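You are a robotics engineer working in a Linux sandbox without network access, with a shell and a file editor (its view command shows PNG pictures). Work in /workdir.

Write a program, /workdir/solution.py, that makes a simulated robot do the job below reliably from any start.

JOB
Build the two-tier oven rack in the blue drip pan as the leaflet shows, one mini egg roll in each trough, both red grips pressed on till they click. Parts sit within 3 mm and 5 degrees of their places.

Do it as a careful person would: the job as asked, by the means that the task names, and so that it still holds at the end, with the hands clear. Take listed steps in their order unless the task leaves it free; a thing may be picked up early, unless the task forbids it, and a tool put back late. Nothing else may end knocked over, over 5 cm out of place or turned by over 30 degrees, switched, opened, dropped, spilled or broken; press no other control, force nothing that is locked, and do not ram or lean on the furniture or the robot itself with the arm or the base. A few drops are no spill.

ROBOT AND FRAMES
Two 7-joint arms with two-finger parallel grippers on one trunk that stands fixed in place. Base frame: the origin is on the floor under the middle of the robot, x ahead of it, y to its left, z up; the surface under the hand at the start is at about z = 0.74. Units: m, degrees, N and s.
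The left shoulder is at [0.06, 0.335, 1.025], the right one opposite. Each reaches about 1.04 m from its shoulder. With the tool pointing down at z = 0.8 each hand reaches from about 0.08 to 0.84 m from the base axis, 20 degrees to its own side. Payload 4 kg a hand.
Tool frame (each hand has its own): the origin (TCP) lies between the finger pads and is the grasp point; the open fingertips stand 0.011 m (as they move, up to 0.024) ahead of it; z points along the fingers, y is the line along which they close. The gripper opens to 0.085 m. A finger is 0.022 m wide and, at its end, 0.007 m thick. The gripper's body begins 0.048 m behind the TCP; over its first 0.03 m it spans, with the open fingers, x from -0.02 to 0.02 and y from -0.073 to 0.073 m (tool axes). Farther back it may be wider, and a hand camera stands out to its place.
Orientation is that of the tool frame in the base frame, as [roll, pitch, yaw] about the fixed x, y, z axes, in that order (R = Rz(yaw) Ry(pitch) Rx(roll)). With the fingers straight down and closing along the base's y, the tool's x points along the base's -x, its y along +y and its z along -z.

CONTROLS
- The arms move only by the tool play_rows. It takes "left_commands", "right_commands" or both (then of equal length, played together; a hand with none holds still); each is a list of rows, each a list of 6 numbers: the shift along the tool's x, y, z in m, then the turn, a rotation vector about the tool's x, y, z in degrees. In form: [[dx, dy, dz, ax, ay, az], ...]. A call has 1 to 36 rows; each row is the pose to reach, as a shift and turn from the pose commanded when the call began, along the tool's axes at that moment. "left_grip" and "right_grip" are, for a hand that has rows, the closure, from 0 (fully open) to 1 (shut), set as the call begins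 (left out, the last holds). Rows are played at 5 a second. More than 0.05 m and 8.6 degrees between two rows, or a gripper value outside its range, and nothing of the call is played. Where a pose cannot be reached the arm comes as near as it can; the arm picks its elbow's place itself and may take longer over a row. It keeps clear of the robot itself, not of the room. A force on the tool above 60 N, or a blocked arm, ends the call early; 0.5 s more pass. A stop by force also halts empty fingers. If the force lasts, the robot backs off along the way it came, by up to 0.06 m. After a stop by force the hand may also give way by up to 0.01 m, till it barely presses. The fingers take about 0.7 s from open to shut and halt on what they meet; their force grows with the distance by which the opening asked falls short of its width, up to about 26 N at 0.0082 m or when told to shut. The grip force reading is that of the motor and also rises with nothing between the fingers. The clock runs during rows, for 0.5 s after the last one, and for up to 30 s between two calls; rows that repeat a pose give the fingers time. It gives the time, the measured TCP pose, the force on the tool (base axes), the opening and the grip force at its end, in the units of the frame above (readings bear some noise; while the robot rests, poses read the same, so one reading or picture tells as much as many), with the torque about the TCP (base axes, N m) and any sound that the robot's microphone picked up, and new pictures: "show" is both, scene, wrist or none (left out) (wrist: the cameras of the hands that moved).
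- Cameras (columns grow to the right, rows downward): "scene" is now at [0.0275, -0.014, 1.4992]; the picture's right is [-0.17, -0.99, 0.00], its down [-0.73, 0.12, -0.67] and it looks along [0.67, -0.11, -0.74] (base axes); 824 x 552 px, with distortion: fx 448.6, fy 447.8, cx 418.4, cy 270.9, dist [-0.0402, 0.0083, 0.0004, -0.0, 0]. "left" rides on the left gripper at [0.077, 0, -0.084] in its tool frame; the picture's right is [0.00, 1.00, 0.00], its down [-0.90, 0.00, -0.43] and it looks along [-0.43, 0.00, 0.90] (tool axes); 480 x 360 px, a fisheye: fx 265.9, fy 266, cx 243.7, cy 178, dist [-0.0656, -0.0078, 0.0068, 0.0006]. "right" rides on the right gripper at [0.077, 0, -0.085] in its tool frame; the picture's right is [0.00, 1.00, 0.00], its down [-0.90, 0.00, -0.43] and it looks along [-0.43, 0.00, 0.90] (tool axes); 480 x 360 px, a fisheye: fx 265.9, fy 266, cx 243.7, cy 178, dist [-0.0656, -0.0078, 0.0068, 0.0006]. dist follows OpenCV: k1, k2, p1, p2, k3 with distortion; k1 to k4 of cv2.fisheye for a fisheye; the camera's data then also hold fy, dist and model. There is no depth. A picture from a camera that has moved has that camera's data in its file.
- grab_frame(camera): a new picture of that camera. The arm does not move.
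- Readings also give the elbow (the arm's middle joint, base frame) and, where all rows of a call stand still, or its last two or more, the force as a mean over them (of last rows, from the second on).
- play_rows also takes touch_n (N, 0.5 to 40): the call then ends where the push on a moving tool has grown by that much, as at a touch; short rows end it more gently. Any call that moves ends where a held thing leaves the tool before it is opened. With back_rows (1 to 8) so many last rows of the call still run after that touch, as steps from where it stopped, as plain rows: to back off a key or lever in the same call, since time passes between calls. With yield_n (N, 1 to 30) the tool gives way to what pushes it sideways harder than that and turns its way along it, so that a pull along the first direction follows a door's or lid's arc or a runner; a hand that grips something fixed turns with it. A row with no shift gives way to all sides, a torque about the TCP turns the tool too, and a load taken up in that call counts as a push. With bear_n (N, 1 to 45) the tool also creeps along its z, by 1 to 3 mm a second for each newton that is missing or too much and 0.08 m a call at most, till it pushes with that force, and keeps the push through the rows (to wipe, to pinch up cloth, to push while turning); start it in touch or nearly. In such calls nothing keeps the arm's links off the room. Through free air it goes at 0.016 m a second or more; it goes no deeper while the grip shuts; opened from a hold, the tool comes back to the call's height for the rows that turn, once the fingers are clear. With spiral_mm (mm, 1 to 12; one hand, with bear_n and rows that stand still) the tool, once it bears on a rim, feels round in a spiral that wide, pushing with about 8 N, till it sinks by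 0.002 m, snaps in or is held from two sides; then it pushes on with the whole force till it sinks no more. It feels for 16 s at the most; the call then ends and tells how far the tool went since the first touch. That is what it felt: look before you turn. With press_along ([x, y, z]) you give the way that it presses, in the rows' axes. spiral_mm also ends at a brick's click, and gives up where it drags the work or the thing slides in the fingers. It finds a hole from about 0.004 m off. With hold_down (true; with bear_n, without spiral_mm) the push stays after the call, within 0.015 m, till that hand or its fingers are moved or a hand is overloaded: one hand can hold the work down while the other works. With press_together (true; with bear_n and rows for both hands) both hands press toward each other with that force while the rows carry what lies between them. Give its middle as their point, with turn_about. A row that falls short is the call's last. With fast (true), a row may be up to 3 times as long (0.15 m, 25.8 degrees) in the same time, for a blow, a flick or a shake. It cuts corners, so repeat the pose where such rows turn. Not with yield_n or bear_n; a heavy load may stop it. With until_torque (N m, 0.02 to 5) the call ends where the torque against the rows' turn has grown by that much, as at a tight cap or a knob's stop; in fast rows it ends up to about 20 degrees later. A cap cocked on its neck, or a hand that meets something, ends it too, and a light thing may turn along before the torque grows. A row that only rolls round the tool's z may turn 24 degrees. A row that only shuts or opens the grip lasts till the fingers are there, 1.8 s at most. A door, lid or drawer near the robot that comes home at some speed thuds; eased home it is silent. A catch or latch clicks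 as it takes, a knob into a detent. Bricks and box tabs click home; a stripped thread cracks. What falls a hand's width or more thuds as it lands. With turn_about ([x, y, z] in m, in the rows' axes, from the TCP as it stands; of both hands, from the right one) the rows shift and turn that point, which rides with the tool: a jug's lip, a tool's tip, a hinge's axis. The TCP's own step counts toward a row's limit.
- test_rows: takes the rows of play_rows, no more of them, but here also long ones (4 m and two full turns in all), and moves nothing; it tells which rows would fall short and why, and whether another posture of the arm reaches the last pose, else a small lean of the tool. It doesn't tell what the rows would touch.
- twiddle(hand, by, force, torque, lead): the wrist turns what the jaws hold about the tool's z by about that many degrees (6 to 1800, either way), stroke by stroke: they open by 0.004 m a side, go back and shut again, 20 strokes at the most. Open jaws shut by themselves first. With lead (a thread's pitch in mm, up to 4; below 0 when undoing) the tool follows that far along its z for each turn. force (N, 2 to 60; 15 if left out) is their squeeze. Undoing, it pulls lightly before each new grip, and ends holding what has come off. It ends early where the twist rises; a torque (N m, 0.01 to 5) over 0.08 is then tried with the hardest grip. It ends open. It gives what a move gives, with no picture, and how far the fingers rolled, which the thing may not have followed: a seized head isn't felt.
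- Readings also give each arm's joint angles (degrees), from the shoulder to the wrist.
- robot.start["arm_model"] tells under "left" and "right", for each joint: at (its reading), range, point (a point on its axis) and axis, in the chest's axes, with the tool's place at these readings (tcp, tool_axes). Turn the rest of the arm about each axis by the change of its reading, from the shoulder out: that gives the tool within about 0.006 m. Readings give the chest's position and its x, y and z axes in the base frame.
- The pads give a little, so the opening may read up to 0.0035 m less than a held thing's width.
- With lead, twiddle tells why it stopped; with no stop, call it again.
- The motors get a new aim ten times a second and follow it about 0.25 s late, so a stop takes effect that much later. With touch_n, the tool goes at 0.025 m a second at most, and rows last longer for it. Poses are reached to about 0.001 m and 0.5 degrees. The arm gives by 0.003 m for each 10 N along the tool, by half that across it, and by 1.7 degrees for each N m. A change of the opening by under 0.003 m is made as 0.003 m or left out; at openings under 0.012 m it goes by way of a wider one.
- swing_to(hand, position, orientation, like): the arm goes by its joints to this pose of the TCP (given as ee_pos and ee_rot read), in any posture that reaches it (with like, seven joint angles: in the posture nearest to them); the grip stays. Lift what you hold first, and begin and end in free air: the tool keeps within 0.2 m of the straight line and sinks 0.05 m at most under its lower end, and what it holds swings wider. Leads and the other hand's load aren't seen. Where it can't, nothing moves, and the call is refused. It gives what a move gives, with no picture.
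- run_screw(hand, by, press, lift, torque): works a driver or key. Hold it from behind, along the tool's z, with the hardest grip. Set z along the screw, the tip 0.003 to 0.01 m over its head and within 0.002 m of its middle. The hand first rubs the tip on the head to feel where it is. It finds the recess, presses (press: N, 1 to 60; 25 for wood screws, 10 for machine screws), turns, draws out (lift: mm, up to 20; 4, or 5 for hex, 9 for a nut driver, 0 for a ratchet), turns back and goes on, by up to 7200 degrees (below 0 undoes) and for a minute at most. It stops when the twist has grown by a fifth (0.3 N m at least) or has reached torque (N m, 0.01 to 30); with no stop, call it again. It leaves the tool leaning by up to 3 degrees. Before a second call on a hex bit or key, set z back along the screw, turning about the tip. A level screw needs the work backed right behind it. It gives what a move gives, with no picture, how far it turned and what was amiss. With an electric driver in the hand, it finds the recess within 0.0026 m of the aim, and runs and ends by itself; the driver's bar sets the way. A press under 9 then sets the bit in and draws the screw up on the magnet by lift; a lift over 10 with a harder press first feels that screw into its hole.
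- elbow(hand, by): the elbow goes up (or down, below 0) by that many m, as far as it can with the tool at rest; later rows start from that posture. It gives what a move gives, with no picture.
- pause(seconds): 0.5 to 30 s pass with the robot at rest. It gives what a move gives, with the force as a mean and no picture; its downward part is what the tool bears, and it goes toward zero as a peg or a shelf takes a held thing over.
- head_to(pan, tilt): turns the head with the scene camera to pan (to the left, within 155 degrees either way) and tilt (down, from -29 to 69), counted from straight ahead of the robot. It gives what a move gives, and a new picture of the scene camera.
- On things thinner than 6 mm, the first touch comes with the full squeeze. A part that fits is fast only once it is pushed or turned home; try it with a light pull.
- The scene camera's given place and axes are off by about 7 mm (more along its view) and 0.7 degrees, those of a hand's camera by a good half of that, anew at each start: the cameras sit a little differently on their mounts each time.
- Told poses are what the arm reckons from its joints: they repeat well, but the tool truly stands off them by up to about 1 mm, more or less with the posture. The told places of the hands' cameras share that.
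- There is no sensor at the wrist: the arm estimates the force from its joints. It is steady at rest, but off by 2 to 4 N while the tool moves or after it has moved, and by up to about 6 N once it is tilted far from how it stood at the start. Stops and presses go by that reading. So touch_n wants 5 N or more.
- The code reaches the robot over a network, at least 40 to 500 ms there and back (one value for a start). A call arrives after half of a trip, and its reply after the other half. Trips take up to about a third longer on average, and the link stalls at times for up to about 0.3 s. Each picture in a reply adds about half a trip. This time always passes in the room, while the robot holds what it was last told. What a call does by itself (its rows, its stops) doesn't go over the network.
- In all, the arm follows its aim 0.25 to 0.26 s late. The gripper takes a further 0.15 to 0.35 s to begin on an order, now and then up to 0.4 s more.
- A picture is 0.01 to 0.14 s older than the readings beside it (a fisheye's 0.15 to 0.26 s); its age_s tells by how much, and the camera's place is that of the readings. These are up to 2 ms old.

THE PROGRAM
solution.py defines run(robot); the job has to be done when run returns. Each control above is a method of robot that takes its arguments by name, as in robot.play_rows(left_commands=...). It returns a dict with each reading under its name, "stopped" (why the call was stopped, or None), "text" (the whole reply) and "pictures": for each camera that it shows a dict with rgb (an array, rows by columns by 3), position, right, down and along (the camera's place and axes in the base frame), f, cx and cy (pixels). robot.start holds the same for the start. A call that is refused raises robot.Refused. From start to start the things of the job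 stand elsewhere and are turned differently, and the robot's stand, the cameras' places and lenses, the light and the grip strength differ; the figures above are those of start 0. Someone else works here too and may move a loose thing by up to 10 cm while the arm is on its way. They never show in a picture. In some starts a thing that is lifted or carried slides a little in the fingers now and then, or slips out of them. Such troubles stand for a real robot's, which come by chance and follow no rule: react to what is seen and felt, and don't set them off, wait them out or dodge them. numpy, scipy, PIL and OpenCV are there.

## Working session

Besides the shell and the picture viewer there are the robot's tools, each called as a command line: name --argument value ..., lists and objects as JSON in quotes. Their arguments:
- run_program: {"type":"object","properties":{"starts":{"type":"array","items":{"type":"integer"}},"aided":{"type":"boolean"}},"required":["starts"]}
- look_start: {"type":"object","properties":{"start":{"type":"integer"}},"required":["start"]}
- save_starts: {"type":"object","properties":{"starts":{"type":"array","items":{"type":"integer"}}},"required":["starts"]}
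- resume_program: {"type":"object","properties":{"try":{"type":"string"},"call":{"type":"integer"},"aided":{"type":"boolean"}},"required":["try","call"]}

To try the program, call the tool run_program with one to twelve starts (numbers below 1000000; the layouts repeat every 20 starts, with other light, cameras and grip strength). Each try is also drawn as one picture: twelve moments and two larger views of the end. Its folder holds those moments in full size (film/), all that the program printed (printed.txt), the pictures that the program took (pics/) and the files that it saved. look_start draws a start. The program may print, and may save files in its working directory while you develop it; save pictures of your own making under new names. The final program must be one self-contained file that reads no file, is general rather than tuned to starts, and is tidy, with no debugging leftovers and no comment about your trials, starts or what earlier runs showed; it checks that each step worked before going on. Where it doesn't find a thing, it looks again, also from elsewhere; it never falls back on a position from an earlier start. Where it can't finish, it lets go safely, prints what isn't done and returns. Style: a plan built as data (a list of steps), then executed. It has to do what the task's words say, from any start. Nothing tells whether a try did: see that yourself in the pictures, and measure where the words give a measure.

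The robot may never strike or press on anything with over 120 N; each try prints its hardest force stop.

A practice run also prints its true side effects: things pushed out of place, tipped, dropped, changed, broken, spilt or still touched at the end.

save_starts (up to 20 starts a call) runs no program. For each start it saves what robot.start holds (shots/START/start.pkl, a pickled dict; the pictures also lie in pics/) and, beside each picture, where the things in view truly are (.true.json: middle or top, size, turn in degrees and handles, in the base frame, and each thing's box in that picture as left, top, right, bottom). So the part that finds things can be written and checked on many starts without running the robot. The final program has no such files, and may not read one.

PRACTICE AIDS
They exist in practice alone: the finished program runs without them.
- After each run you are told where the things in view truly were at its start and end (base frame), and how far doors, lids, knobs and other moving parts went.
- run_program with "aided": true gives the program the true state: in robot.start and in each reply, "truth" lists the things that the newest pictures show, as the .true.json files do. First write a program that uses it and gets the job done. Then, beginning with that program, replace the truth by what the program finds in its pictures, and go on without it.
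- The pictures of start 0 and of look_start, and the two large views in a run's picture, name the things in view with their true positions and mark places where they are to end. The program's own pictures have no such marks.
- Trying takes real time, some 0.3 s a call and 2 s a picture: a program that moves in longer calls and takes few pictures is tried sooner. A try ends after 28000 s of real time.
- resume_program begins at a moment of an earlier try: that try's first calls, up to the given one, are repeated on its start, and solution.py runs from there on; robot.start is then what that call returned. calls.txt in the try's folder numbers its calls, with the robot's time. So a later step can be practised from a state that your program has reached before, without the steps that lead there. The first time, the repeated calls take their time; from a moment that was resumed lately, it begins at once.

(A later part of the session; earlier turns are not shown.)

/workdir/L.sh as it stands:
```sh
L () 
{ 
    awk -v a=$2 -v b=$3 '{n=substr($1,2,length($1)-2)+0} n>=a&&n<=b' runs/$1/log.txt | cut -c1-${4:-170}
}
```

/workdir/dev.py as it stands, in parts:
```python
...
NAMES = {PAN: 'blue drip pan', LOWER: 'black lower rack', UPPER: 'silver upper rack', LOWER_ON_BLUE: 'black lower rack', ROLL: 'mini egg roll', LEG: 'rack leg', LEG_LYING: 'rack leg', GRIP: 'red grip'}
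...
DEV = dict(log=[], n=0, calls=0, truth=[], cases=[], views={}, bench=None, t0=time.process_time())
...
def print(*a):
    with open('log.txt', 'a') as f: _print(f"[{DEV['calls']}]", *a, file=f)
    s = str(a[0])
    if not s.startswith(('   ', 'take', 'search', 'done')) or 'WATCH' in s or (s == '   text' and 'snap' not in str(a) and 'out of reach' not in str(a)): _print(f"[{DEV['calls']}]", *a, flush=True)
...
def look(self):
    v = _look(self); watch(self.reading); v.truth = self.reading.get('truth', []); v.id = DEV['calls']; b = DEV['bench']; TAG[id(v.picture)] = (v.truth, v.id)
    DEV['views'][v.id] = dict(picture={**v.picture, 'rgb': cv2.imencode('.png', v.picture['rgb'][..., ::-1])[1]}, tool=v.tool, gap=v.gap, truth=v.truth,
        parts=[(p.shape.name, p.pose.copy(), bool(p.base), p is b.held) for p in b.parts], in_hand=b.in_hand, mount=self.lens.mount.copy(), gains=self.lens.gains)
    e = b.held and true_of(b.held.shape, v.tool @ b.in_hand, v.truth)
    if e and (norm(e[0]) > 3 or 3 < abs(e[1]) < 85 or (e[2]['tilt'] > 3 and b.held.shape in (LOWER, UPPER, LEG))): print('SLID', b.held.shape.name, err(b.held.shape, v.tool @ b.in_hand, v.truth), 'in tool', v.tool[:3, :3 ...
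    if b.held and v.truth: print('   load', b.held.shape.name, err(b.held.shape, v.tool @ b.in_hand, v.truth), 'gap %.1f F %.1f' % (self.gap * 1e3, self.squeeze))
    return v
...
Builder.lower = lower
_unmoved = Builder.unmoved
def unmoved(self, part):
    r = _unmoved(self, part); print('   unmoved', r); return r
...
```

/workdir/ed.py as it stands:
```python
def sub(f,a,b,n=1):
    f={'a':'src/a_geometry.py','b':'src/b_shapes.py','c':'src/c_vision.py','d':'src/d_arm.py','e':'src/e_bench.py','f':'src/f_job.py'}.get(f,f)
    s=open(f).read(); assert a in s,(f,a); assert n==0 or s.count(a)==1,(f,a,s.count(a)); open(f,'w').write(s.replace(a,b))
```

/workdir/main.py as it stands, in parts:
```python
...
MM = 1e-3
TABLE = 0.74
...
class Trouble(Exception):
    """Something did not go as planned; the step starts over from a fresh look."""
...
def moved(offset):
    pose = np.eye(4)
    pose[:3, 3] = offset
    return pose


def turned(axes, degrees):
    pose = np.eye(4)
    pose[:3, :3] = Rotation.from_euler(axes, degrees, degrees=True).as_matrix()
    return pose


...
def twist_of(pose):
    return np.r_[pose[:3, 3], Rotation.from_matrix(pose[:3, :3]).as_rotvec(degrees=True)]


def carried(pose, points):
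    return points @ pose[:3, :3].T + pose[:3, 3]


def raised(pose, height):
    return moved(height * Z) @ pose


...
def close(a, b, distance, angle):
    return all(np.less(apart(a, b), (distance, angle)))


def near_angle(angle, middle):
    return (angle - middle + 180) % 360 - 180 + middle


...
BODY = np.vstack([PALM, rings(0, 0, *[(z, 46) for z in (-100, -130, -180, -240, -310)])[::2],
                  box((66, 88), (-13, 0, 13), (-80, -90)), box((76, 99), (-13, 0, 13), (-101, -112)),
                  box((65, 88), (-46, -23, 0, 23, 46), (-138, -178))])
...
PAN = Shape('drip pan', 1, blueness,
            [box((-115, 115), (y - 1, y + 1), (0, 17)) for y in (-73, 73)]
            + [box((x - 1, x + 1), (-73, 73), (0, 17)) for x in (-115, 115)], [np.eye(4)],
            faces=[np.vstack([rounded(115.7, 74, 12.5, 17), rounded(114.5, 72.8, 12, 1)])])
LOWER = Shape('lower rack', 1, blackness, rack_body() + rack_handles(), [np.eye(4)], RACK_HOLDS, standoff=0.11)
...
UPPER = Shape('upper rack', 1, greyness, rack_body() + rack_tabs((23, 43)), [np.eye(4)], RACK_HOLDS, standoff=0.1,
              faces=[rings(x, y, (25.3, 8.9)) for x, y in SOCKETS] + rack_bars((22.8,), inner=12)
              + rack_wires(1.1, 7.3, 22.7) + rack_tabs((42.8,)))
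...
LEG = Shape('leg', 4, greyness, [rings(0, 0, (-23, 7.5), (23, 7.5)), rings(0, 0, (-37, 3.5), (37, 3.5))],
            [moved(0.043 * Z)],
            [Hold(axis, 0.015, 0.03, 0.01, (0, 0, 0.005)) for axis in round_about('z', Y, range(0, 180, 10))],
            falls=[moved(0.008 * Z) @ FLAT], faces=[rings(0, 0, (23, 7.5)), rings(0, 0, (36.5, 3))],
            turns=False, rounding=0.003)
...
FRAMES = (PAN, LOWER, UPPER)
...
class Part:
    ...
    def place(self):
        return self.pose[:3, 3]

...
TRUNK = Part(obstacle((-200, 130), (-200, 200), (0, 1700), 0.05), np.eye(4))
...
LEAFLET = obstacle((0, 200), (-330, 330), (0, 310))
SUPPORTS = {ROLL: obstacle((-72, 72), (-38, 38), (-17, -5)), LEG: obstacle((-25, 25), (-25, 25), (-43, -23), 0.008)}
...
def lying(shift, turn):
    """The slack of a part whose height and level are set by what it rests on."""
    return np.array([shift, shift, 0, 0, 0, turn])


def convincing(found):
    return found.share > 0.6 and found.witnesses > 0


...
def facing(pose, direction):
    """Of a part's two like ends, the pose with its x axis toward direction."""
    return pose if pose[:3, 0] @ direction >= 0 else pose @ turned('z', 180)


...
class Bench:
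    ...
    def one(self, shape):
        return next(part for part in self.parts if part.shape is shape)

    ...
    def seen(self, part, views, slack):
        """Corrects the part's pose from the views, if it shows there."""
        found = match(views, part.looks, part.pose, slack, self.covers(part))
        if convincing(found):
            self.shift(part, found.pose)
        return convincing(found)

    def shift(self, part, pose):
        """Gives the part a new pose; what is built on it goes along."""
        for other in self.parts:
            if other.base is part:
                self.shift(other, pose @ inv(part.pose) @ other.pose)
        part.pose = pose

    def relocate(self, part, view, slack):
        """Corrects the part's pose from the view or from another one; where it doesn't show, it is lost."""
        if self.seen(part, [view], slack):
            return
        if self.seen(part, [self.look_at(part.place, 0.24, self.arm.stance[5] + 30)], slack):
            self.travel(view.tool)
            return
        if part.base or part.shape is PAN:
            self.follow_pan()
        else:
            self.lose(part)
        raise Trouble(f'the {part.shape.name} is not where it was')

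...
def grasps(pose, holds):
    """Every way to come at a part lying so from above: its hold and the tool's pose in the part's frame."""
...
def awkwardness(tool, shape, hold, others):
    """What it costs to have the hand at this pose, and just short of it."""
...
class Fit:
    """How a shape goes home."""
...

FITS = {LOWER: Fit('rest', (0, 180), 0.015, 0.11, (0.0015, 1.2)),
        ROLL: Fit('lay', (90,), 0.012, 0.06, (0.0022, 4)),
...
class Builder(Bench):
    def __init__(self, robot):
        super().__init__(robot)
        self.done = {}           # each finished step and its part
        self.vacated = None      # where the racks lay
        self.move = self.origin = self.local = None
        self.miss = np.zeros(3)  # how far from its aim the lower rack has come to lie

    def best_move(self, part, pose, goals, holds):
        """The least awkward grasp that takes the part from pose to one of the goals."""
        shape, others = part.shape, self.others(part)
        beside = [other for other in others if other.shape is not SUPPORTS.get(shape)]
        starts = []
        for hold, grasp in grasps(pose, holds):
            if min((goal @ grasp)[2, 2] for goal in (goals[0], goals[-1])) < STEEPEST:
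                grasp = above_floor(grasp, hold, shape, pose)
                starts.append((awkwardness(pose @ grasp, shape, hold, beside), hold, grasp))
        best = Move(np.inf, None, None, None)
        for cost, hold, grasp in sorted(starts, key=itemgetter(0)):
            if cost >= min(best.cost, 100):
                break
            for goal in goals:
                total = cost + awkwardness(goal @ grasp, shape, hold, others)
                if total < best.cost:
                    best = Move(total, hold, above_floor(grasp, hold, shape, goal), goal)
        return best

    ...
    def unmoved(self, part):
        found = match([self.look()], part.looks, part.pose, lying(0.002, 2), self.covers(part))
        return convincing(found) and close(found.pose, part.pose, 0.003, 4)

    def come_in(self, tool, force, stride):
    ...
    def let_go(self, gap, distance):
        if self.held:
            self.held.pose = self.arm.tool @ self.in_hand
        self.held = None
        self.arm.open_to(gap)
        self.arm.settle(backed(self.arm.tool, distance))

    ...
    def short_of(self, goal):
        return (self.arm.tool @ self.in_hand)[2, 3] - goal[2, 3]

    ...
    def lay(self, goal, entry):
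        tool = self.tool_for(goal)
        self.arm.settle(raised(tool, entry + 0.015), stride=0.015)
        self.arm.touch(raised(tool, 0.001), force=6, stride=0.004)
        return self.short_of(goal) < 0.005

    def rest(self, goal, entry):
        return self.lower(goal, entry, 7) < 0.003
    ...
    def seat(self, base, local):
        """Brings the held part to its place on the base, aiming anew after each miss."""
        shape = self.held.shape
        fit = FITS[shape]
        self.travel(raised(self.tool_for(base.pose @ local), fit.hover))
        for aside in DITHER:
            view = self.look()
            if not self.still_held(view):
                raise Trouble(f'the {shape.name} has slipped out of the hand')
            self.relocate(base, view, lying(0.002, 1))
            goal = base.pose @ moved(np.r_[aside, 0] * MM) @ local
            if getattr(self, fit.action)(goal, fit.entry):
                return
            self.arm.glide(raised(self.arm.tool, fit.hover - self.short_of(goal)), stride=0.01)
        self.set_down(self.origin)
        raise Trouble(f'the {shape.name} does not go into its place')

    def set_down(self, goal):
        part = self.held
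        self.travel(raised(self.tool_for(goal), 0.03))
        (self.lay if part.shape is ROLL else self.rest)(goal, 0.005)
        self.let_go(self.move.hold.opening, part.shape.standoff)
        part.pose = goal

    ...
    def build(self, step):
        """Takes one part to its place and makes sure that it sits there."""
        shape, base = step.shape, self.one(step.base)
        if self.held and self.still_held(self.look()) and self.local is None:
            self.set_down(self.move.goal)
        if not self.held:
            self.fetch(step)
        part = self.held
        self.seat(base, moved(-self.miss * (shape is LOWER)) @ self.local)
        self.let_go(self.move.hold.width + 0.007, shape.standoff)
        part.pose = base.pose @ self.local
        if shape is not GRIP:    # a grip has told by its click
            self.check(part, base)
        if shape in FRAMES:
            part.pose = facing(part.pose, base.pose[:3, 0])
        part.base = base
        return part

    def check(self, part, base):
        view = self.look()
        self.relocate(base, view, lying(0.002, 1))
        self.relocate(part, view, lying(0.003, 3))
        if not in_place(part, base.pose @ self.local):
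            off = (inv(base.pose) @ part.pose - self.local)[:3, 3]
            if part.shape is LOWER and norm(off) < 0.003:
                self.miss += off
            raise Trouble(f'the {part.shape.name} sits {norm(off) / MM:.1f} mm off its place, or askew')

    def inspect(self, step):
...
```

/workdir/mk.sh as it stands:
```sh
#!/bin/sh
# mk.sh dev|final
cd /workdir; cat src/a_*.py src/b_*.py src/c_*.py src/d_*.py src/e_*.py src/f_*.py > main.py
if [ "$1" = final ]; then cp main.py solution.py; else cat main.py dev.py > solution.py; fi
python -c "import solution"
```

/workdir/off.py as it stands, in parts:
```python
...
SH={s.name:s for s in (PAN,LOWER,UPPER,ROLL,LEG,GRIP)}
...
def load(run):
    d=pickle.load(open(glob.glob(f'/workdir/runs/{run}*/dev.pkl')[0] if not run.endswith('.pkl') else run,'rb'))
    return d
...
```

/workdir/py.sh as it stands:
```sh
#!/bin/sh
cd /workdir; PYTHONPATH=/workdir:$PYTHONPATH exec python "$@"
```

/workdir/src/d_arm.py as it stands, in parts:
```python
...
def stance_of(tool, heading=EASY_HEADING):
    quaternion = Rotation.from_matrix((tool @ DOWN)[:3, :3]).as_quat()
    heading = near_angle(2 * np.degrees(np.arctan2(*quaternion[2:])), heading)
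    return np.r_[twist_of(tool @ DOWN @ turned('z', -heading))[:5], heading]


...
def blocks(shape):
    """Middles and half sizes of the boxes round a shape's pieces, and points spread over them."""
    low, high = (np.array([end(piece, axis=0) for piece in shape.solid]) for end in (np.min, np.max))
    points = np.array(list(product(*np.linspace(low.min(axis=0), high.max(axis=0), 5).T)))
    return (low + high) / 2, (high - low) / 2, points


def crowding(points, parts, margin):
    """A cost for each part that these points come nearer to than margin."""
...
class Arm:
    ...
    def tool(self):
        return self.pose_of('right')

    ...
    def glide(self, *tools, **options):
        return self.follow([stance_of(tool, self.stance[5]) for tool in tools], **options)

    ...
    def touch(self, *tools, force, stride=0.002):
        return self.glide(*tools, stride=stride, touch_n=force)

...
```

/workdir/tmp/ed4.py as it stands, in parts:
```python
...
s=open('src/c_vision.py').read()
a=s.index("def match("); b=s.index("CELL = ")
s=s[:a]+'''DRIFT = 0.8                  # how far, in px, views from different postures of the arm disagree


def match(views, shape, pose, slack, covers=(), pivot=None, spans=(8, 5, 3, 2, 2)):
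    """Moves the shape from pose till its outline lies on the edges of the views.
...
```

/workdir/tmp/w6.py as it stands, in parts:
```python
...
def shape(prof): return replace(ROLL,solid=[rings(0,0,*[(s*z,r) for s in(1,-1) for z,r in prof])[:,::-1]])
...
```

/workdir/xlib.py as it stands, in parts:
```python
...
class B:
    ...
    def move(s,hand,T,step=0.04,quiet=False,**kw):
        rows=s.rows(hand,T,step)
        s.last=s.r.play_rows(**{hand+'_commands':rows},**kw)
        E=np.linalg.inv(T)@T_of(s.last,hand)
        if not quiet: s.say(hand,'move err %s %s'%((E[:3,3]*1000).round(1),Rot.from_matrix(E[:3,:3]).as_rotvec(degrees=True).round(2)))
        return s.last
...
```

```bash
cd /workdir; source L.sh; tail -22 runs/036_start19/log.txt | cut -c1-150; cat > tmp/a.py <<'EOF'
from off import *
d=load('036_start19'); v=d['views'][max(d['views'])]
parts=[Part(SH[n],p,b) for n,p,b,h in v['parts']]
up=next(p for p in parts if p.shape is UPPER); lo=next(p for p in parts if p.shape is LOWER); pan=next(p for p in parts if p.shape is PAN)
print(up.place, twist_of(up.pose)[5], pan.place)
others=[p for p in parts if p is not up]+[TRUNK]
leaf=Part(LEAFLET, moved(pan.place + 0.11 * X) @ turned('y', 25))
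for hold,g in grasps(up.pose,UPPER.holds):
    t=up.pose@g; s=stance_of(t)
    if abs(s[3:5]).max()<41: print(np.round(s[3:]),'%.1f leaf %.1f'%(awkwardness(t,UPPER,hold,others),crowding(carried(t,BODY),[leaf],.025)),['%.1f'%awkwardness(lo.pose@moved(.072*Z)@turned('z',y)@g,UPPER,hold,others+[leaf]) for y in (0,180)])
EOF
./py.sh tmp/a.py; ls runs/036_start19 runs/036_start19/film | head -30
```

```text
[186]    fit leg  0.00/0 moved 0.0 0.0 (-1.7 1.7 -0.0|0.0 t0)
[188]    fit lower rack  0.93/1 moved 1.1 0.2 (-1.4 -0.5 0.0|-0.5 t0)
[188]    fit leg  0.85/1 moved 1.8 0.0 (-0.7 1.3 -0.0|0.0 t0)
[188]    fit leg  1.00/0 moved 0.4 0.0 (-1.8 0.7 -0.0|0.0 t0)
[190]    fit lower rack  0.95/1 moved 0.5 0.0 (-1.6 -0.1 0.0|-0.6 t0)
[190]    fit leg  0.79/1 moved 1.1 0.0 (-1.1 1.6 -0.0|0.0 t0)
[190] done: check the lower tier
[190] take upper rack cost 43.3 [  0.84  -0.49   0.77   0.89 -39.99   1.27] -> [   0.65   -0.17    0.84   39.82    3.79 -264.56]
[190] upper rack on to the legs: the upper rack cannot be reached
[190] take upper rack cost 43.3 [  0.84  -0.49   0.77   0.89 -39.99   1.27] -> [   0.65   -0.17    0.84   39.82    3.79 -264.56]
[190] upper rack on to the legs: the upper rack cannot be reached
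[190] take upper rack cost 43.3 [  0.84  -0.49   0.77   0.89 -39.99   1.27] -> [   0.65   -0.17    0.84   39.82    3.79 -264.56]
[190] upper rack on to the legs: the upper rack cannot be reached
[190] take upper rack cost 43.3 [  0.84  -0.49   0.77   0.89 -39.99   1.27] -> [   0.65   -0.17    0.84   39.82    3.79 -264.56]
[190] upper rack on to the legs: the upper rack cannot be reached
[190] take upper rack cost 43.3 [  0.84  -0.49   0.77   0.89 -39.99   1.27] -> [   0.65   -0.17    0.84   39.82    3.79 -264.56]
[190] upper rack on to the legs: the upper rack cannot be reached
[190] take upper rack cost 43.3 [  0.84  -0.49   0.77   0.89 -39.99   1.27] -> [   0.65   -0.17    0.84   39.82    3.79 -264.56]
[190] upper rack on to the legs: the upper rack cannot be reached
[191] not done: upper rack on to the legs; red grip on to the tab at -100 mm; red grip on to the tab at 100 mm; egg roll into the upper trough at -66 
[191] VERDICT CHECK lower rack 3.2/3.2/1 egg roll 358.4/72.1/85 leg 1.3/3.9/0 upper rack 383.2/381.2/86
[191] cpu 46 views 58
[ 0.84 -0.49  0.74] -178.7296676154855 [ 0.65 -0.17  0.74]
[  -1.   40. -179.] 1249.7 leaf 30.0 ['101.4', '1.3']
[  -1.   35. -179.] 1074.5 leaf 30.0 ['2.4', '1.0']
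[  -1.   30. -179.] 905.5 leaf 30.0 ['1.4', '0.7']
[  -1.   25. -179.] 745.8 leaf 30.0 ['0.8', '0.5']
[  -0.   20. -179.] 598.2 leaf 30.0 ['0.4', '0.3']
[  -0.   15. -179.] 465.4 leaf 30.0 ['0.2', '0.2']
[  -0.   10. -179.] 350.1 leaf 30.0 ['0.1', '0.1']
[  -0.    5. -179.] 254.6 leaf 30.0 ['0.0', '0.0']
[  -0.    0. -179.] 180.8 leaf 30.0 ['0.0', '0.0']
[   0.   -5. -179.] 137.8 leaf 30.0 ['0.0', '0.0']
[   0.  -10. -179.] 112.2 leaf 30.0 ['0.1', '0.1']
[   0.  -15. -179.] 100.8 leaf 26.6 ['0.2', '0.2']
[   0.  -20. -179.] 0.9 leaf 21.8 ['0.3', '0.4']
[   1.  -25. -179.] 0.5 leaf 17.6 ['0.5', '0.8']
[   1.  -30. -179.] 0.7 leaf 14.2 ['0.7', '1.4']
[   1.  -35. -179.] 1.3 leaf 14.1 ['1.0', '2.4']
[   1.  -40. -179.] 2.7 leaf 13.9 ['1.3', '101.4']
[  1. -40.   1.] 3.3 leaf 8.5 ['1.3', '101.4']
[  1. -35.   1.] 1.8 leaf 11.0 ['1.0', '2.4']
[  1. -30.   1.] 1.3 leaf 14.0 ['0.7', '1.4']
[  1. -25.   1.] 1.1 leaf 17.6 ['0.5', '0.8']
[  0. -20.   1.] 1.5 leaf 21.8 ['0.3', '0.4']
[  0. -15.   1.] 100.8 leaf 26.6 ['0.2', '0.2']
[  0. -10.   1.] 112.2 leaf 30.0 ['0.1', '0.1']
[ 0. -5.  1.] 137.8 leaf 30.0 ['0.0', '0.0']
[ 0. -0.  1.] 180.8 leaf 30.0 ['0.0', '0.0']
[-0.  5.  1.] 254.6 leaf 30.0 ['0.0', '0.0']
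[-0. 10.  1.] 350.1 leaf 30.0 ['0.1', '0.1']
[-0. 15.  1.] 465.4 leaf 30.0 ['0.2', '0.2']
[-0. 20.  1.] 598.2 leaf 30.0 ['0.4', '0.3']
[-1. 25.  1.] 745.8 leaf 30.0 ['0.8', '0.5']
[-1. 30.  1.] 905.5 leaf 30.0 ['1.4', '0.7']
[-1. 35.  1.] 1074.5 leaf 30.0 ['2.4', '1.0']
[-1. 40.  1.] 1249.7 leaf 30.0 ['101.4', '1.3']
runs/036_start19:
calls.txt
dev.pkl
film
film.png
log.txt
pics
printed.txt
solution.py

runs/036_start19/film:
00_0s.png
01_21s.png
02_49s.png
03_85s.png
04_129s.png
05_153s.png
06_185s.png
07_221s.png
08_263s.png
09_327s.png
10_386s.png
11_424s.png
```

```bash
cd /workdir; ls shots | head -30 | tr '\n' ' '; cat > tmp/a.py <<'EOF'
import json,glob,numpy as np
for s in range(20):
    T={}
    for f in glob.glob(f'shots/{s}/**/*scene*.true.json',recursive=True):
        J=json.load(open(f)); J=J if isinstance(J,list) else J.get('things',J)
        for t in J: T.setdefault(t['name'],t)
    if s==0: print({k:v for k,v in T.items() if 'leaf' in k or 'stand' in k}, list(T))
    pan=T['blue drip pan']; L=[t for k,t in T.items() if 'leaf' in k]
    print(s,'pan',pan['centre'][:2],pan['yaw'],'leaf',[(np.round(np.array(t['centre'])-pan['centre'],3).tolist(),t.get('yaw')) for t in L],'up',T.get('silver upper rack',{}).get('centre'),T.get('silver upper rack',{}).get('yaw'),'lo',T.get('black lower rack',{}).get('centre'))
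EOF
./py.sh tmp/a.py | cut -c1-700
```

```text
0 1 10 11 12 13 14 15 16 17 18 19 2 3 4 5 6 7 8 9 {} ['blue drip pan', 'black lower rack', 'silver upper rack', 'rack leg', 'mini egg roll', 'red grip']
0 pan [0.626, -0.146] -76.0 leaf [] up [0.653, -0.443, 0.762] -95.0 lo [0.457, -0.426, 0.763]
1 pan [0.633, -0.178] -99.0 leaf [] up [0.702, -0.498, 0.762] -1.0 lo [0.463, -0.472, 0.763]
2 pan [0.465, -0.221] -90.0 leaf [] up [0.483, -0.518, 0.762] 74.0 lo [0.295, -0.505, 0.763]
3 pan [0.54, -0.193] -94.0 leaf [] up [0.545, -0.485, 0.762] -90.0 lo [0.354, -0.491, 0.763]
4 pan [0.676, -0.161] -91.0 leaf [] up [0.693, -0.463, 0.762] 78.0 lo [0.438, -0.49, 0.763]
5 pan [0.653, -0.139] -86.0 leaf [] up [0.626, -0.39, 0.762] -93.0 lo [0.446, -0.402, 0.763]
6 pan [0.687, -0.332] 87.0 leaf [] up [0.8, -0.602, 0.762] 16.0 lo [0.516, -0.549, 0.763]
7 pan [0.601, -0.116] -91.0 leaf [] up [0.646, -0.366, 0.762] -96.0 lo [0.454, -0.416, 0.763]
8 pan [0.645, -0.128] -85.0 leaf [] up [0.642, -0.406, 0.762] -81.0 lo [0.447, -0.421, 0.763]
9 pan [0.622, -0.18] -88.0 leaf [] up [0.667, -0.509, 0.762] -89.0 lo [0.5, -0.506, 0.763]
10 pan [0.588, -0.281] -98.0 leaf [] up [0.69, -0.562, 0.762] -180.0 lo [0.424, -0.541, 0.763]
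11 pan [0.619, -0.092] -98.0 leaf [] up [0.658, -0.352, 0.762] 87.0 lo [0.485, -0.353, 0.763]
12 pan [0.622, -0.124] -85.0 leaf [] up [0.634, -0.373, 0.762] -88.0 lo [0.464, -0.421, 0.763]
13 pan [0.555, -0.107] -87.0 leaf [] up [0.659, -0.392, 0.762] -114.0 lo [0.449, -0.435, 0.763]
14 pan [0.588, -0.141] -90.0 leaf [] up [0.598, -0.424, 0.762] -85.0 lo [0.408, -0.418, 0.763]
15 pan [0.557, -0.148] -91.0 leaf [] up [0.595, -0.435, 0.762] -90.0 lo [0.413, -0.496, 0.763]
16 pan [0.501, -0.231] -94.0 leaf [] up [0.594, -0.537, 0.762] -2.0 lo [0.353, -0.519, 0.763]
17 pan [0.518, -0.182] -77.0 leaf [] up [0.641, -0.488, 0.762] 167.0 lo [0.349, -0.464, 0.763]
18 pan [0.547, -0.271] 100.0 leaf [] up [0.669, -0.52, 0.762] -1.0 lo [0.394, -0.53, 0.763]
19 pan [0.652, -0.171] -85.0 leaf [] up [0.843, -0.492, 0.762] 1.0 lo [0.619, -0.448, 0.763]
```

View /workdir/runs/036_start19/film/11_424s.png

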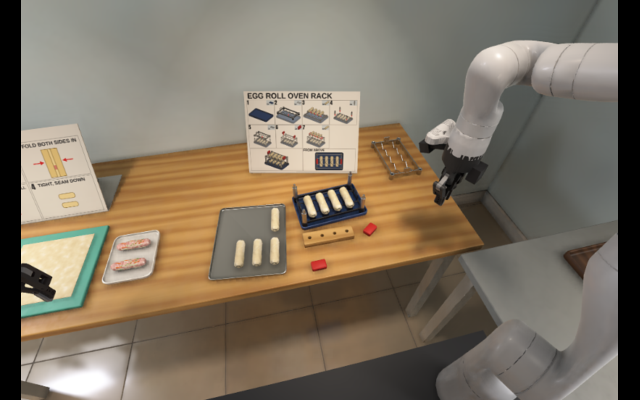

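```bash
cd /workdir; ls shots/0 shots/0/pics; cat > tmp/a.py <<'EOF'
import json,glob,pickle,numpy as np,cv2
np.set_printoptions(suppress=True,precision=0,linewidth=200)
ims=[]
for s in range(20):
    st=pickle.load(open(f'shots/{s}/start.pkl','rb')); p=st['pictures']['scene']
    J=json.load(open(glob.glob(f'shots/{s}/**/*scene*.true.json',recursive=True)[0])); J=J if isinstance(J,list) else J.get('things',J)
    pan=next(t for t in J if t['name']=='blue drip pan')['centre']
    R=np.array([p['right'],p['down'],p['along']]); K=np.array([[p['f'],0,p['cx']],[0,p['fy'],p['cy']],[0,0,1]])
    # rectify on to the table plane about the pan
    xs=pan[0]+np.arange(.45,-.1,-.003); ys=pan[1]+np.arange(.5,-.5,-.003)
    P=np.dstack([*np.meshgrid(xs,ys,indexing='ij'),np.full((len(xs),len(ys)),.74)])
    c=(P-p['position'])@R.T
    uv=cv2.projectPoints(c.reshape(-1,3),np.zeros(3),np.zeros(3),K,np.array(p['dist']))[0].reshape(len(xs),len(ys),2).astype(np.float32)
    im=cv2.remap(p['rgb'][...,::-1].copy(),uv,None,cv2.INTER_LINEAR)
    for y in (-.33,-.25,.25,.33): cv2.line(im,(int((.5-y)/.003),0),(int((.5-y)/.003),120),(0,0,255) if abs(y)>.3 else (0,255,0),1)
    cv2.line(im,(0,int(.34/.003)),(400,int(.34/.003)),(0,0,255),1); cv2.putText(im,str(s),(3,175),0,.6,(255,255,0),2)
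    ims.append(im)
cv2.imwrite('tmp/leaf.png',np.vstack([np.hstack(ims[i:i+4]) for i in range(0,20,4)]))
EOF
./py.sh tmp/a.py
```

```text
shots/0:
pics
start.pkl

shots/0/pics:
000_left.json
000_left.png
000_left.true.json
000_right.json
000_right.png
000_right.true.json
000_scene.json
000_scene.png
000_scene.true.json
```

View /workdir/tmp/leaf.png

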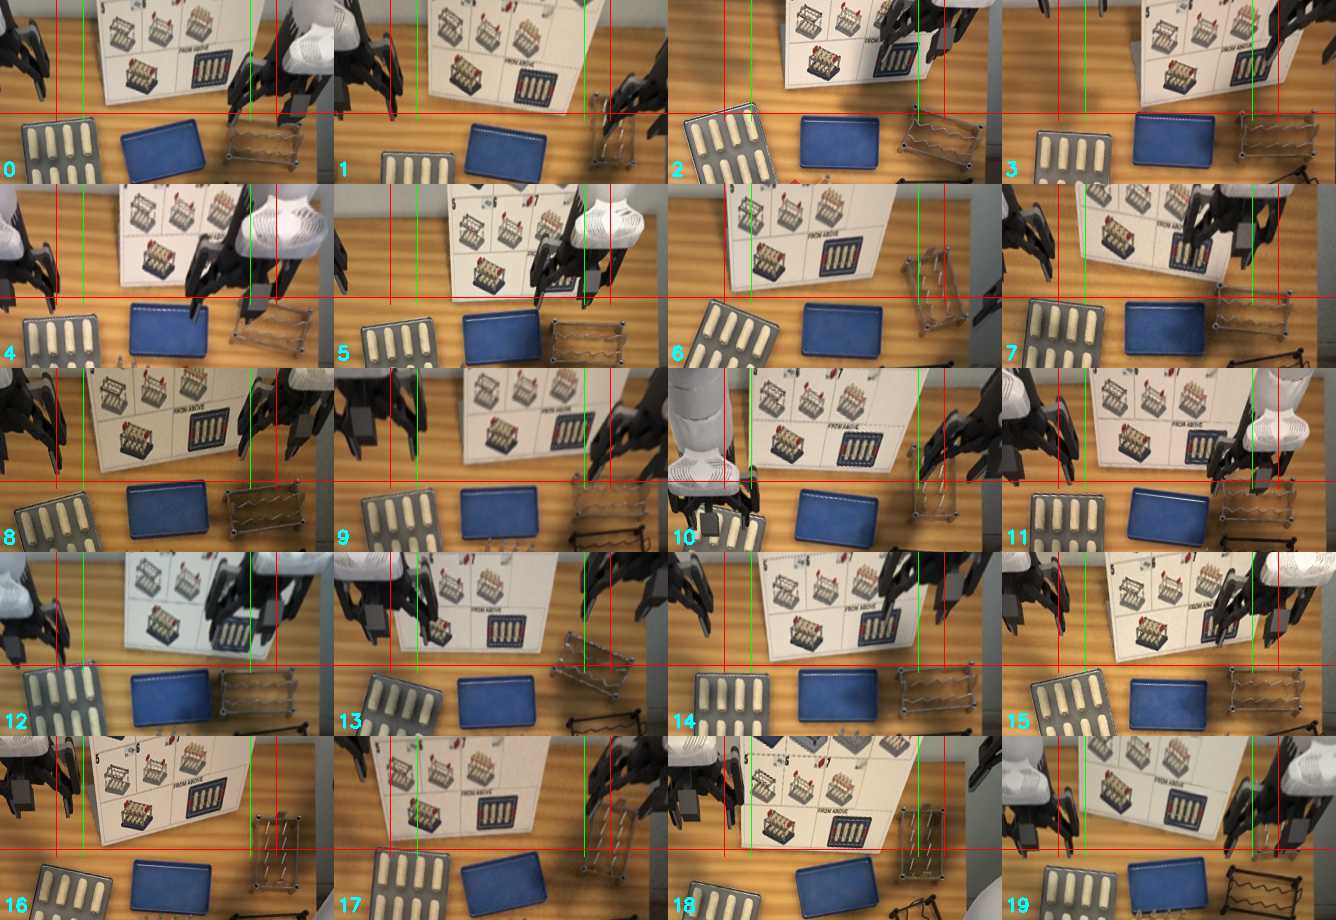

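```bash
cd /workdir; source L.sh; L 036_start5 128 140 150; grep -h -B1 "unmoved" runs/036_*/log.txt | grep fit | awk '{k=$3; if(k=="egg"||k=="red"||k=="lower"||k=="upper"){s=$5;m=$7;a=$8}else{s=$4;m=$6;a=$7}; split(s,q,"/"); n[k]++; if(!(k in lo)||q[1]<lo[k])lo[k]=q[1]; if(m>hi[k])hi[k]=m; if(q[1]<0.75||m>1.5) print} END{for(k in n) print k,n[k],lo[k],hi[k]}' | cut -c1-100
```

```text
[128]    fit lower rack  0.88/1 moved 0.4 0.0 (-0.9 -0.0 0.0|-0.1 t0)
[128]    fit egg roll  0.90/1 moved 1.1 0.6 (-0.9 -0.2 0.0|0.5 t9)
[128] done: egg roll into the lower trough at 66 mm
[128] take leg cost 0.0 [   0.52   -0.02    0.8    -4.33    2.5  -120.  ] -> [  0.72  -0.23   0.81  -4.15  -2.79 -56.06]
[130]    fit leg  0.88/1 moved 0.5 0.0 (-0.1 -0.2 0.0|0.0 t0)
[132]    fit leg  0.59/1 moved 0.2 0.0 (-0.1 -0.1 0.0|0.0 t0)
[132]    unmoved False
[132] leg into the socket at 100, 58 mm: the leg has moved
[132] take leg cost 0.0 [   0.5    -0.05    0.8    -4.33    2.5  -120.  ] -> [  0.72  -0.23   0.81  -4.15  -2.79 -56.06]
[134]    fit leg  0.88/1 moved 0.7 0.0 (0.6 -0.3 0.0|0.0 t0)
[136]    fit leg  0.83/1 moved 0.2 0.0 (0.8 -0.3 0.0|0.0 t0)
[136]    unmoved True
[139]    took gap 14.8 F 33.5 [7.9, 54.4, -50.1, 80.5, 43.1, 70.3, -4.1]
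[161]    fit leg  0.73/1 moved 0.5 0.0 (-0.4 0.9 0.0|0.0 t0)
[209]    fit leg  0.70/1 moved 0.8 0.0 (-0.1 0.2 0.0|0.0 t0)
[146]    fit leg  0.72/1 moved 0.2 0.0 (1.0 0.9 0.0|0.0 t0)
[131]    fit leg  0.69/1 moved 0.2 0.0 (-0.0 -0.6 0.0|0.0 t0)
[132]    fit leg  0.59/1 moved 0.2 0.0 (-0.1 -0.1 0.0|0.0 t0)
[154]    fit leg  0.70/1 moved 0.3 0.0 (-0.3 0.1 0.0|0.0 t0)
[169]    fit leg  0.72/1 moved 0.5 0.0 (0.0 0.5 0.0|0.0 t0)
[256]    fit red grip  0.00/0 moved 0.0 0.0 -
[166]    fit leg  0.70/1 moved 0.4 0.0 (-0.7 0.5 0.0|0.0 t0)
[150]    fit leg  0.74/1 moved 0.1 0.0 (0.7 -0.6 0.0|0.0 t0)
[165]    fit leg  0.74/1 moved 0.5 0.0 (0.9 0.3 0.0|0.0 t0)
[186]    fit upper rack  0.03/1 moved 1.8 0.7 (-28.1 -71.7 0.0|-0.6 t0)
leg 41 0.59 0.8
red 50 0.00 1.0
lower 16 0.85 0.5
upper 12 0.03 1.8
egg 77 0.79 0.8
```

```bash
cd /workdir; cp -r src src_c6; cat > tmp/e1.py <<'EOF'
from ed import sub
sub('e', '''        """Corrects the part's pose from the view or from another one; where it doesn't show, it is lost."""
        if self.seen(part, [view], slack):
''', '''        """Corrects the part's pose from the view or from another one; where it doesn't show, it is lost."""
        if part.base:
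            self.seen(self.one(PAN), [view], slack)
        if self.seen(part, [view], slack):
''')
sub('f', '''        self.miss = np.zeros(3)  # how far from its aim the lower rack has come to lie
''', '')
sub('f', '''        beside = [other for other in others if other.shape is not SUPPORTS.get(shape)]
''', '''        beside = [other for other in others if other.shape is not SUPPORTS.get(shape, shape in FRAMES and LEAFLET)]
''')
sub('f', '''        return convincing(found) and close(found.pose, part.pose, 0.003, 4)
''', '''        return convincing(found, 0.4) and close(found.pose, part.pose, 0.003, 4)
''')
sub('e', '''def convincing(found):
    return found.share > 0.6 and found.witnesses > 0
''', '''def convincing(found, share=0.6):
    return found.share > share and found.witnesses > 0
''')
sub('f', '''        self.arm.touch(raised(tool, 0.001), force=6, stride=0.004)
''', '''        self.arm.touch(raised(tool, 0.002), force=6, stride=0.004)
''')
sub('f', '''        return self.short_of(goal) < 0.005

    def rest''', '''        return self.short_of(goal) < 0.006

    def rest''')
sub('f', '''            self.relocate(base, view, lying(0.002, 1))
            goal = base.pose @ moved''', '''            self.relocate(self.one(PAN) if shape in FRAMES else base, view, lying(0.002, 1))
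            goal = base.pose @ moved''')
sub('f', '''    def set_down(self, goal):
''', '''    def centre(self, part, rack):
        """Draws the rack to the middle of the pan by the part, which is seated but still between the jaws."""
        pan, seated = self.one(PAN), self.arm.tool
        self.arm.glide(raised(self.arm.aim, 0.0025))
        part.pose = raised(part.pose, (self.arm.tool - seated)[2, 3])
        points = carried(part.pose, blocks(part.shape)[2])
        for _ in range(3):
            view = self.look()
            if not all(self.seen(frame, [view], lying(0.003, 2)) for frame in (pan, rack)):
                return
            back = raised(facing(pan.pose, rack.pose[:3, 0]), rack.place[2] - TABLE) @ inv(rack.pose)
            if norm(carried(back, points) - points, axis=1).max() < 0.0009:
                return
            self.arm.glide(back @ self.arm.aim)
            self.shift(rack, back @ rack.pose)

    def set_down(self, goal):
''')
sub('f', '''        self.seat(base, moved(-self.miss * (shape is LOWER)) @ self.local)
        self.let_go(self.move.hold.width + 0.007, shape.standoff)
        part.pose = base.pose @ self.local
''', '''        self.seat(base, self.local)
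        self.held, part.pose = None, base.pose @ self.local
        if shape in (LOWER, LEG, UPPER):
            with suppress(Trouble):
                self.centre(part, part if shape in FRAMES else base)
        self.let_go(self.move.hold.width + 0.007, shape.standoff)
        part.pose = base.pose @ self.local
''')
sub('f', '''        self.relocate(base, view, lying(0.002, 1))
        self.relocate(part, view, lying(0.003, 3))
''', '''        self.relocate(self.one(PAN) if part.shape in FRAMES else base, view, lying(0.002, 1))
        self.relocate(part, view, lying(0.003, 3))
''')
sub('f', '''            off = (inv(base.pose) @ part.pose - self.local)[:3, 3]
            if part.shape is LOWER and norm(off) < 0.003:
                self.miss += off
            raise Trouble(f'the {part.shape.name} sits {norm(off) / MM:.1f} mm off its place, or askew')
''', '''            off = norm((inv(base.pose) @ part.pose - self.local)[:3, 3])
            raise Trouble(f'the {part.shape.name} sits {off / MM:.1f} mm off its place, or askew')
''')
sub('f', "LOWER: Fit('rest', (0, 180), 0.015, 0.11, (0.0015, 1.2))", "LOWER: Fit('rest', (0, 180), 0.015, 0.11, (0.002, 1.5))")
sub('dev.py', '''_unmoved = Builder.unmoved
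''', '''_centre = Builder.centre
def centre(self, part, rack):
    z = self.arm.tool[2, 3]; n = DEV['calls']; f = self.arm.reading['right_ft_force']; _centre(self, part, rack); T = {t['name']: t for t in DEV['truth']}; a, b = T[NAMES[rack.shape]], T[NAMES[PAN]]
    print('   centred', part.shape.name, 'calls', DEV['calls'] - n, 'lift %.1f' % ((self.arm.tool[2, 3] - z) * 1e3), 'true', (np.array(a['centre']) - b['centre'])[:2] * 1e3, near_angle(2 * (a['yaw'] - b['yaw']), 0) / 2, 'F', f, self.arm.reading['right_ft_force'])
Builder.centre = centre
_unmoved = Builder.unmoved
''')
EOF
./py.sh tmp/e1.py && ./mk.sh dev
```

```text
(no output)
```

run_program --starts '[19,8,16,13]' --aided true

```text
start 19: the program ran to its end; ended at 1037 s after 454 calls; force stops 6, the hardest at 70 N; side effects: none; picture: runs/037_start19/film.png
truly, at the start (base frame, m): blue drip pan middle [0.652, -0.171, 0.749], turned -85.0 degrees; black lower rack middle [0.619, -0.448, 0.763], turned -100.0 degrees; silver upper rack middle [0.843, -0.492, 0.762], turned 1.0 degrees; rack leg middle [0.528, -0.08, 0.783], turned -90.0 degrees; rack leg middle [0.528, -0.119, 0.783], turned -90.0 degrees; rack leg middle [0.528, -0.159, 0.783], turned -90.0 degrees; rack leg middle [0.527, -0.199, 0.783], turned -90.0 degrees; mini egg roll middle [0.523, 0.187, 0.757], turned -6.0 degrees; mini egg roll middle [0.517, 0.135, 0.757], turned -6.0 degrees; mini egg roll middle [0.511, 0.083, 0.757], turned -6.0 degrees; mini egg roll middle [0.505, 0.032, 0.757], turned -6.0 degrees; mini egg roll middle [0.642, 0.173, 0.757], turned -6.0 degrees; mini egg roll middle [0.636, 0.122, 0.757], turned -6.0 degrees; mini egg roll middle [0.63, 0.07, 0.757], turned -6.0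 degrees; mini egg roll middle [0.625, 0.018, 0.757], turned -6.0 degrees; red grip middle [0.525, -0.278, 0.748], turned -143.0 degrees
truly, at the end (base frame, m): blue drip pan middle [0.653, -0.171, 0.749], turned -85.0 degrees; black lower rack middle [0.652, -0.171, 0.767], turned -84.0 degrees; silver upper rack middle [0.652, -0.172, 0.838], turned 96.0 degrees; rack leg middle [0.72, -0.265, 0.793], turned -91.0 degrees; rack leg middle [0.7, -0.066, 0.793], turned -24.0 degrees; rack leg middle [0.585, -0.078, 0.793], turned -22.0 degrees; rack leg middle [0.605, -0.277, 0.793], turned -28.0 degrees; mini egg roll middle [0.655, -0.193, 0.769], turned -174.0 degrees; mini egg roll middle [0.517, 0.135, 0.757], turned -6.0 degrees; mini egg roll middle [0.511, 0.083, 0.757], turned -6.0 degrees; mini egg roll middle [0.505, 0.032, 0.757], turned -6.0 degrees; mini egg roll middle [0.642, 0.178, 0.757], turned -6.0 degrees; mini egg roll middle [0.646, -0.106, 0.769], turned -174.0 degrees; mini egg roll middle [0.649, -0.15, 0.769], turned -174.0 degrees; mini egg roll middle [0.659, -0.237, 0.769], turned -174.0 degrees; red grip middle [0.643, -0.072, 0.858], turned -85.0 degrees
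op); the commanded pose is now the measured one
[436]    text ['stops so far: 3, the hardest at 70 N']
[437]    text ['stops so far: 3, the hardest at 70 N']
[438]    text ['stops so far: 3, the hardest at 70 N']
[439]    text ['stops so far: 3, the hardest at 70 N']
[440]    text ['stops so far: 3, the hardest at 70 N']
[441]    text ['stops so far: 4, the hardest at 70 N', 'stopped in row 2 (right hand): the force on the tool passed its limit at 67 N (the readings are from after the stop); the commanded pose is now the measured one']
[441] egg roll into the upper trough at -66 mm: stopped in row 2 (right hand): the force on the tool passed its limit at 67 N (the readings are from after the stop); the commanded pose is now the measured one
[442]    text ['stops so far: 4, the hardest at 70 N']
[443]    text ['stops so far: 4, the hardest at 70 N']
[444]    text ['stops so far: 4, the hardest at 70 N']
[445]    text ['stops so far: 4, the hardest at 70 N']
[446]    text ['stops so far: 5, the hardest at 70 N', 'stopped in row 2 (right hand): the force on the tool passed its limit at 68 N (the readings are from after the stop); the commanded pose is now the measured one']
[446] egg roll into the upper trough at -66 mm: stopped in row 2 (right hand): the force on the tool passed its limit at 68 N (the readings are from after the stop); the commanded pose is now the measured one
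[447]    text ['stops so far: 5, the hardest at 70 N']
[448]    text ['stops so far: 5, the hardest at 70 N']
[449]    text ['stops so far: 5, the hardest at 70 N']
[450]    text ['stops so far: 5, the hardest at 70 N']
[451]    text ['stops so far: 6, the hardest at 70 N', 'stopped in row 2 (right hand): the force on the tool passed its limit at 69 N (the readings are from after the stop); the commanded pose is now the measured one']
[451] egg roll into the upper trough at -66 mm: stopped in row 2 (right hand): the force on the tool passed its limit at 69 N (the readings are from after the stop); the commanded pose is now the measured one
[452]    text ['stops so far: 6, the hardest at 70 N']
[453]    text ['stops so far: 6, the hardest at 70 N']
[453] not done: egg roll into the upper trough at -66 mm; egg roll into the upper trough at 66 mm; egg roll into the upper trough at -22 mm; egg roll into the upper trough at 22 mm; check the upper tier
[453] VERDICT CHECK lower rack 1.0/1.0/1 egg roll 72.0/72.0/1 leg 1.2/2.2/0 upper rack 1.0/1.4/1 red grip 1.6/1.4/1
[453] cpu 120 views 142

start 8: the program ran to its end; ended at 1026 s after 395 calls; force stops 0; side effects: none; picture: runs/037_start8/film.png
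truly, at the start (base frame, m): blue drip pan middle [0.645, -0.128, 0.749], turned -85.0 degrees; black lower rack middle [0.447, -0.421, 0.763], turned -83.0 degrees; silver upper rack middle [0.642, -0.406, 0.762], turned -81.0 degrees; rack leg middle [0.476, -0.012, 0.783], turned -88.0 degrees; rack leg middle [0.477, -0.052, 0.783], turned -88.0 degrees; rack leg middle [0.479, -0.092, 0.783], turned -88.0 degrees; rack leg middle [0.48, -0.132, 0.783], turned -88.0 degrees; mini egg roll middle [0.466, 0.241, 0.757], turned 15.0 degrees; mini egg roll middle [0.479, 0.191, 0.757], turned 15.0 degrees; mini egg roll middle [0.493, 0.141, 0.757], turned 15.0 degrees; mini egg roll middle [0.507, 0.091, 0.757], turned 15.0 degrees; mini egg roll middle [0.582, 0.273, 0.757], turned 15.0 degrees; mini egg roll middle [0.595, 0.222, 0.757], turned 15.0 degrees; mini egg roll middle [0.609, 0.172, 0.757], turned 15.0 degrees; mini egg roll middle [0.622, 0.122, 0.757], turned 15.0 degrees; red grip middle [0.4, -0.026, 0.748], turned -61.0 degrees
truly, at the end (base frame, m): blue drip pan middle [0.645, -0.128, 0.749], turned -85.0 degrees; black lower rack middle [0.646, -0.129, 0.767], turned -85.0 degrees; silver upper rack middle [0.646, -0.129, 0.838], turned -85.0 degrees; rack leg middle [0.713, -0.223, 0.793], turned -24.0 degrees; rack leg middle [0.695, -0.024, 0.793], turned -19.0 degrees; rack leg middle [0.579, -0.035, 0.793], turned -24.0 degrees; rack leg middle [0.598, -0.234, 0.793], turned -37.0 degrees; mini egg roll middle [0.64, -0.064, 0.841], turned 5.0 degrees; mini egg roll middle [0.652, -0.195, 0.841], turned 5.0 degrees; mini egg roll middle [0.645, -0.108, 0.841], turned 5.0 degrees; mini egg roll middle [0.648, -0.152, 0.841],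 turned 5.0 degrees; mini egg roll middle [0.641, -0.063, 0.769], turned 5.0 degrees; mini egg roll middle [0.645, -0.107, 0.769], turned 5.0 degrees; mini egg roll middle [0.648, -0.151, 0.769], turned 5.0 degrees; mini egg roll middle [0.652, -0.195, 0.769], turned 5.0 degrees; red grip middle [0.637, -0.03, 0.858], turned 95.0 degrees
[222]    text ['stopped in row 26 (right hand): the held thing left the tool; the commanded pose is now the measured one']
[222] red grip on to the tab at -100 mm: stopped in row 26 (right hand): the held thing left the tool; the commanded pose is now the measured one
[250]    text ['stopped in row 18 (right hand): the held thing left the tool; the commanded pose is now the measured one']
[250] red grip on to the tab at -100 mm: stopped in row 18 (right hand): the held thing left the tool; the commanded pose is now the measured one
[394] VERDICT ok lower rack 1.4/1.4/0 egg roll 1.3/2.7/0 leg 1.1/2.5/0 upper rack 0.0/1.4/0 red grip 0.7/1.8/0
[394] cpu 76 views 127

start 16: the program ran to its end; ended at 789 s after 394 calls; force stops 0; side effects: none; picture: runs/037_start16/film.png
truly, at the start (base frame, m): blue drip pan middle [0.501, -0.231, 0.749], turned -94.0 degrees; black lower rack middle [0.353, -0.519, 0.763], turned -88.0 degrees; silver upper rack middle [0.594, -0.537, 0.762], turned -2.0 degrees; rack leg middle [0.38, -0.15, 0.783], turned -90.0 degrees; rack leg middle [0.38, -0.19, 0.783], turned -90.0 degrees; rack leg middle [0.38, -0.23, 0.783], turned -90.0 degrees; rack leg middle [0.38, -0.27, 0.783], turned -90.0 degrees; mini egg roll middle [0.384, 0.163, 0.757], turned -12.0 degrees; mini egg roll middle [0.373, 0.113, 0.757], turned -12.0 degrees; mini egg roll middle [0.361, 0.062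, 0.757], turned -12.0 degrees; mini egg roll middle [0.35, 0.011, 0.757], turned -12.0 degrees; mini egg roll middle [0.501, 0.138, 0.757], turned -12.0 degrees; mini egg roll middle [0.49, 0.087, 0.757], turned -12.0 degrees; mini egg roll middle [0.478, 0.036, 0.757], turned -12.0 degrees; mini egg roll middle [0.467, -0.015, 0.757], turned -12.0 degrees; red grip middle [0.307, -0.252, 0.748], turned 4.0 degrees
truly, at the end (base frame, m): blue drip pan middle [0.501, -0.231, 0.749], turned -94.0 degrees; black lower rack middle [0.501, -0.231, 0.767], turned -94.0 degrees; silver upper rack middle [0.501, -0.232, 0.838], turned -94.0 degrees; rack leg middle [0.551, -0.335, 0.793], turned -39.0 degrees; rack leg middle [0.567, -0.136, 0.793], turned -95.0 degrees; rack leg middle [0.452, -0.127, 0.793], turned -34.0 degrees; rack leg middle [0.436, -0.326, 0.793], turned 110.0 degrees; mini egg roll middle [0.499, -0.254, 0.769], turned 176.0 degrees; mini egg roll middle [0.506, -0.166, 0.841], turned 176.0 degrees; mini egg roll middle [0.502, -0.21, 0.841], turned 176.0 degrees; mini egg roll middle [0.499, -0.254, 0.841], turned 176.0 degrees; mini egg roll middle [0.507, -0.166, 0.769], turned 176.0 degrees; mini egg roll middle [0.505, -0.21, 0.769], turned 176.0 degrees; mini egg roll middle [0.496, -0.297, 0.769], turned 176.0 degrees; mini egg roll middle [0.496, -0.298, 0.841], turned 176.0 degrees; red grip middle [0.494, -0.331, 0.858], turned -95.0 degrees
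[131] egg roll into the lower trough at 66 mm: the egg roll sits 2.2 mm off its place, or askew
[215] SLID leg (-0.5 -0.5 4.6|0.0 t1) in tool [ 0.55  0.42 -4.61]
[393] VERDICT ok lower rack 0.0/0.0/0 egg roll 2.6/2.6/0 leg 1.9/1.9/0 upper rack 1.0/1.0/0 red grip 0.8/0.2/1
[393] cpu 45 views 113

start 13: the program ran to its end; ended at 754 s after 359 calls; force stops 0; side effects: none; picture: runs/037_start13/film.png
truly, at the start (base frame, m): blue drip pan middle [0.555, -0.107, 0.749], turned -87.0 degrees; black lower rack middle [0.449, -0.435, 0.763], turned -82.0 degrees; silver upper rack middle [0.659, -0.392, 0.762], turned -114.0 degrees; rack leg middle [0.415, -0.051, 0.783], turned -89.0 degrees; rack leg middle [0.415, -0.091, 0.783], turned -89.0 degrees; rack leg middle [0.416, -0.131, 0.783], turned -89.0 degrees; rack leg middle [0.417, -0.171, 0.783], turned -89.0 degrees; mini egg roll middle [0.45, 0.283, 0.757], turned -15.0 degrees; mini egg roll middle [0.437, 0.233, 0.757], turned -15.0 degrees; mini egg roll middle [0.423, 0.183, 0.757], turned -15.0 degrees; mini egg roll middle [0.41, 0.133, 0.757], turned -15.0 degrees; mini egg roll middle [0.566, 0.252, 0.757], turned -15.0 degrees; mini egg roll middle [0.553, 0.202, 0.757], turned -15.0 degrees; mini egg roll middle [0.539, 0.152, 0.757], turned -15.0 degrees; mini egg roll middle [0.526, 0.102, 0.757], turned -15.0 degrees; red grip middle [0.43, -0.255, 0.748], turned -67.0 degrees
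truly, at the end (base frame, m): blue drip pan middle [0.555, -0.107, 0.749], turned -87.0 degrees; black lower rack middle [0.555, -0.107, 0.767], turned -87.0 degrees; silver upper rack middle [0.555, -0.108, 0.838], turned -87.0 degrees; rack leg middle [0.618, -0.204, 0.793], turned -25.0 degrees; rack leg middle [0.608, -0.005, 0.793], turned -26.0 degrees; rack leg middle [0.492, -0.01, 0.793], turned -86.0 degrees; rack leg middle [0.502, -0.21, 0.793], turned -28.0 degrees; mini egg roll middle [0.553, -0.086, 0.769], turned -177.0 degrees; mini egg roll middle [0.551, -0.042, 0.841], turned -177.0 degrees; mini egg roll middle [0.554, -0.086, 0.841], turned -177.0 degrees; mini egg roll middle [0.556, -0.13, 0.841], turned -177.0 degrees; mini egg roll middle [0.552, -0.042, 0.769], turned -177.0 degrees; mini egg roll middle [0.556, -0.13, 0.769], turned -177.0 degrees; mini egg roll middle [0.558, -0.173, 0.769], turned -177.0 degrees; mini egg roll middle [0.558, -0.174, 0.841], turned -177.0 degrees; red grip middle [0.55, -0.008, 0.858], turned -87.0 degrees
[358] VERDICT ok lower rack 0.0/0.0/0 egg roll 1.3/1.3/0 leg 1.0/1.0/0 upper rack 1.0/1.0/0 red grip 0.3/0.9/0
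[358] cpu 46 views 109
```

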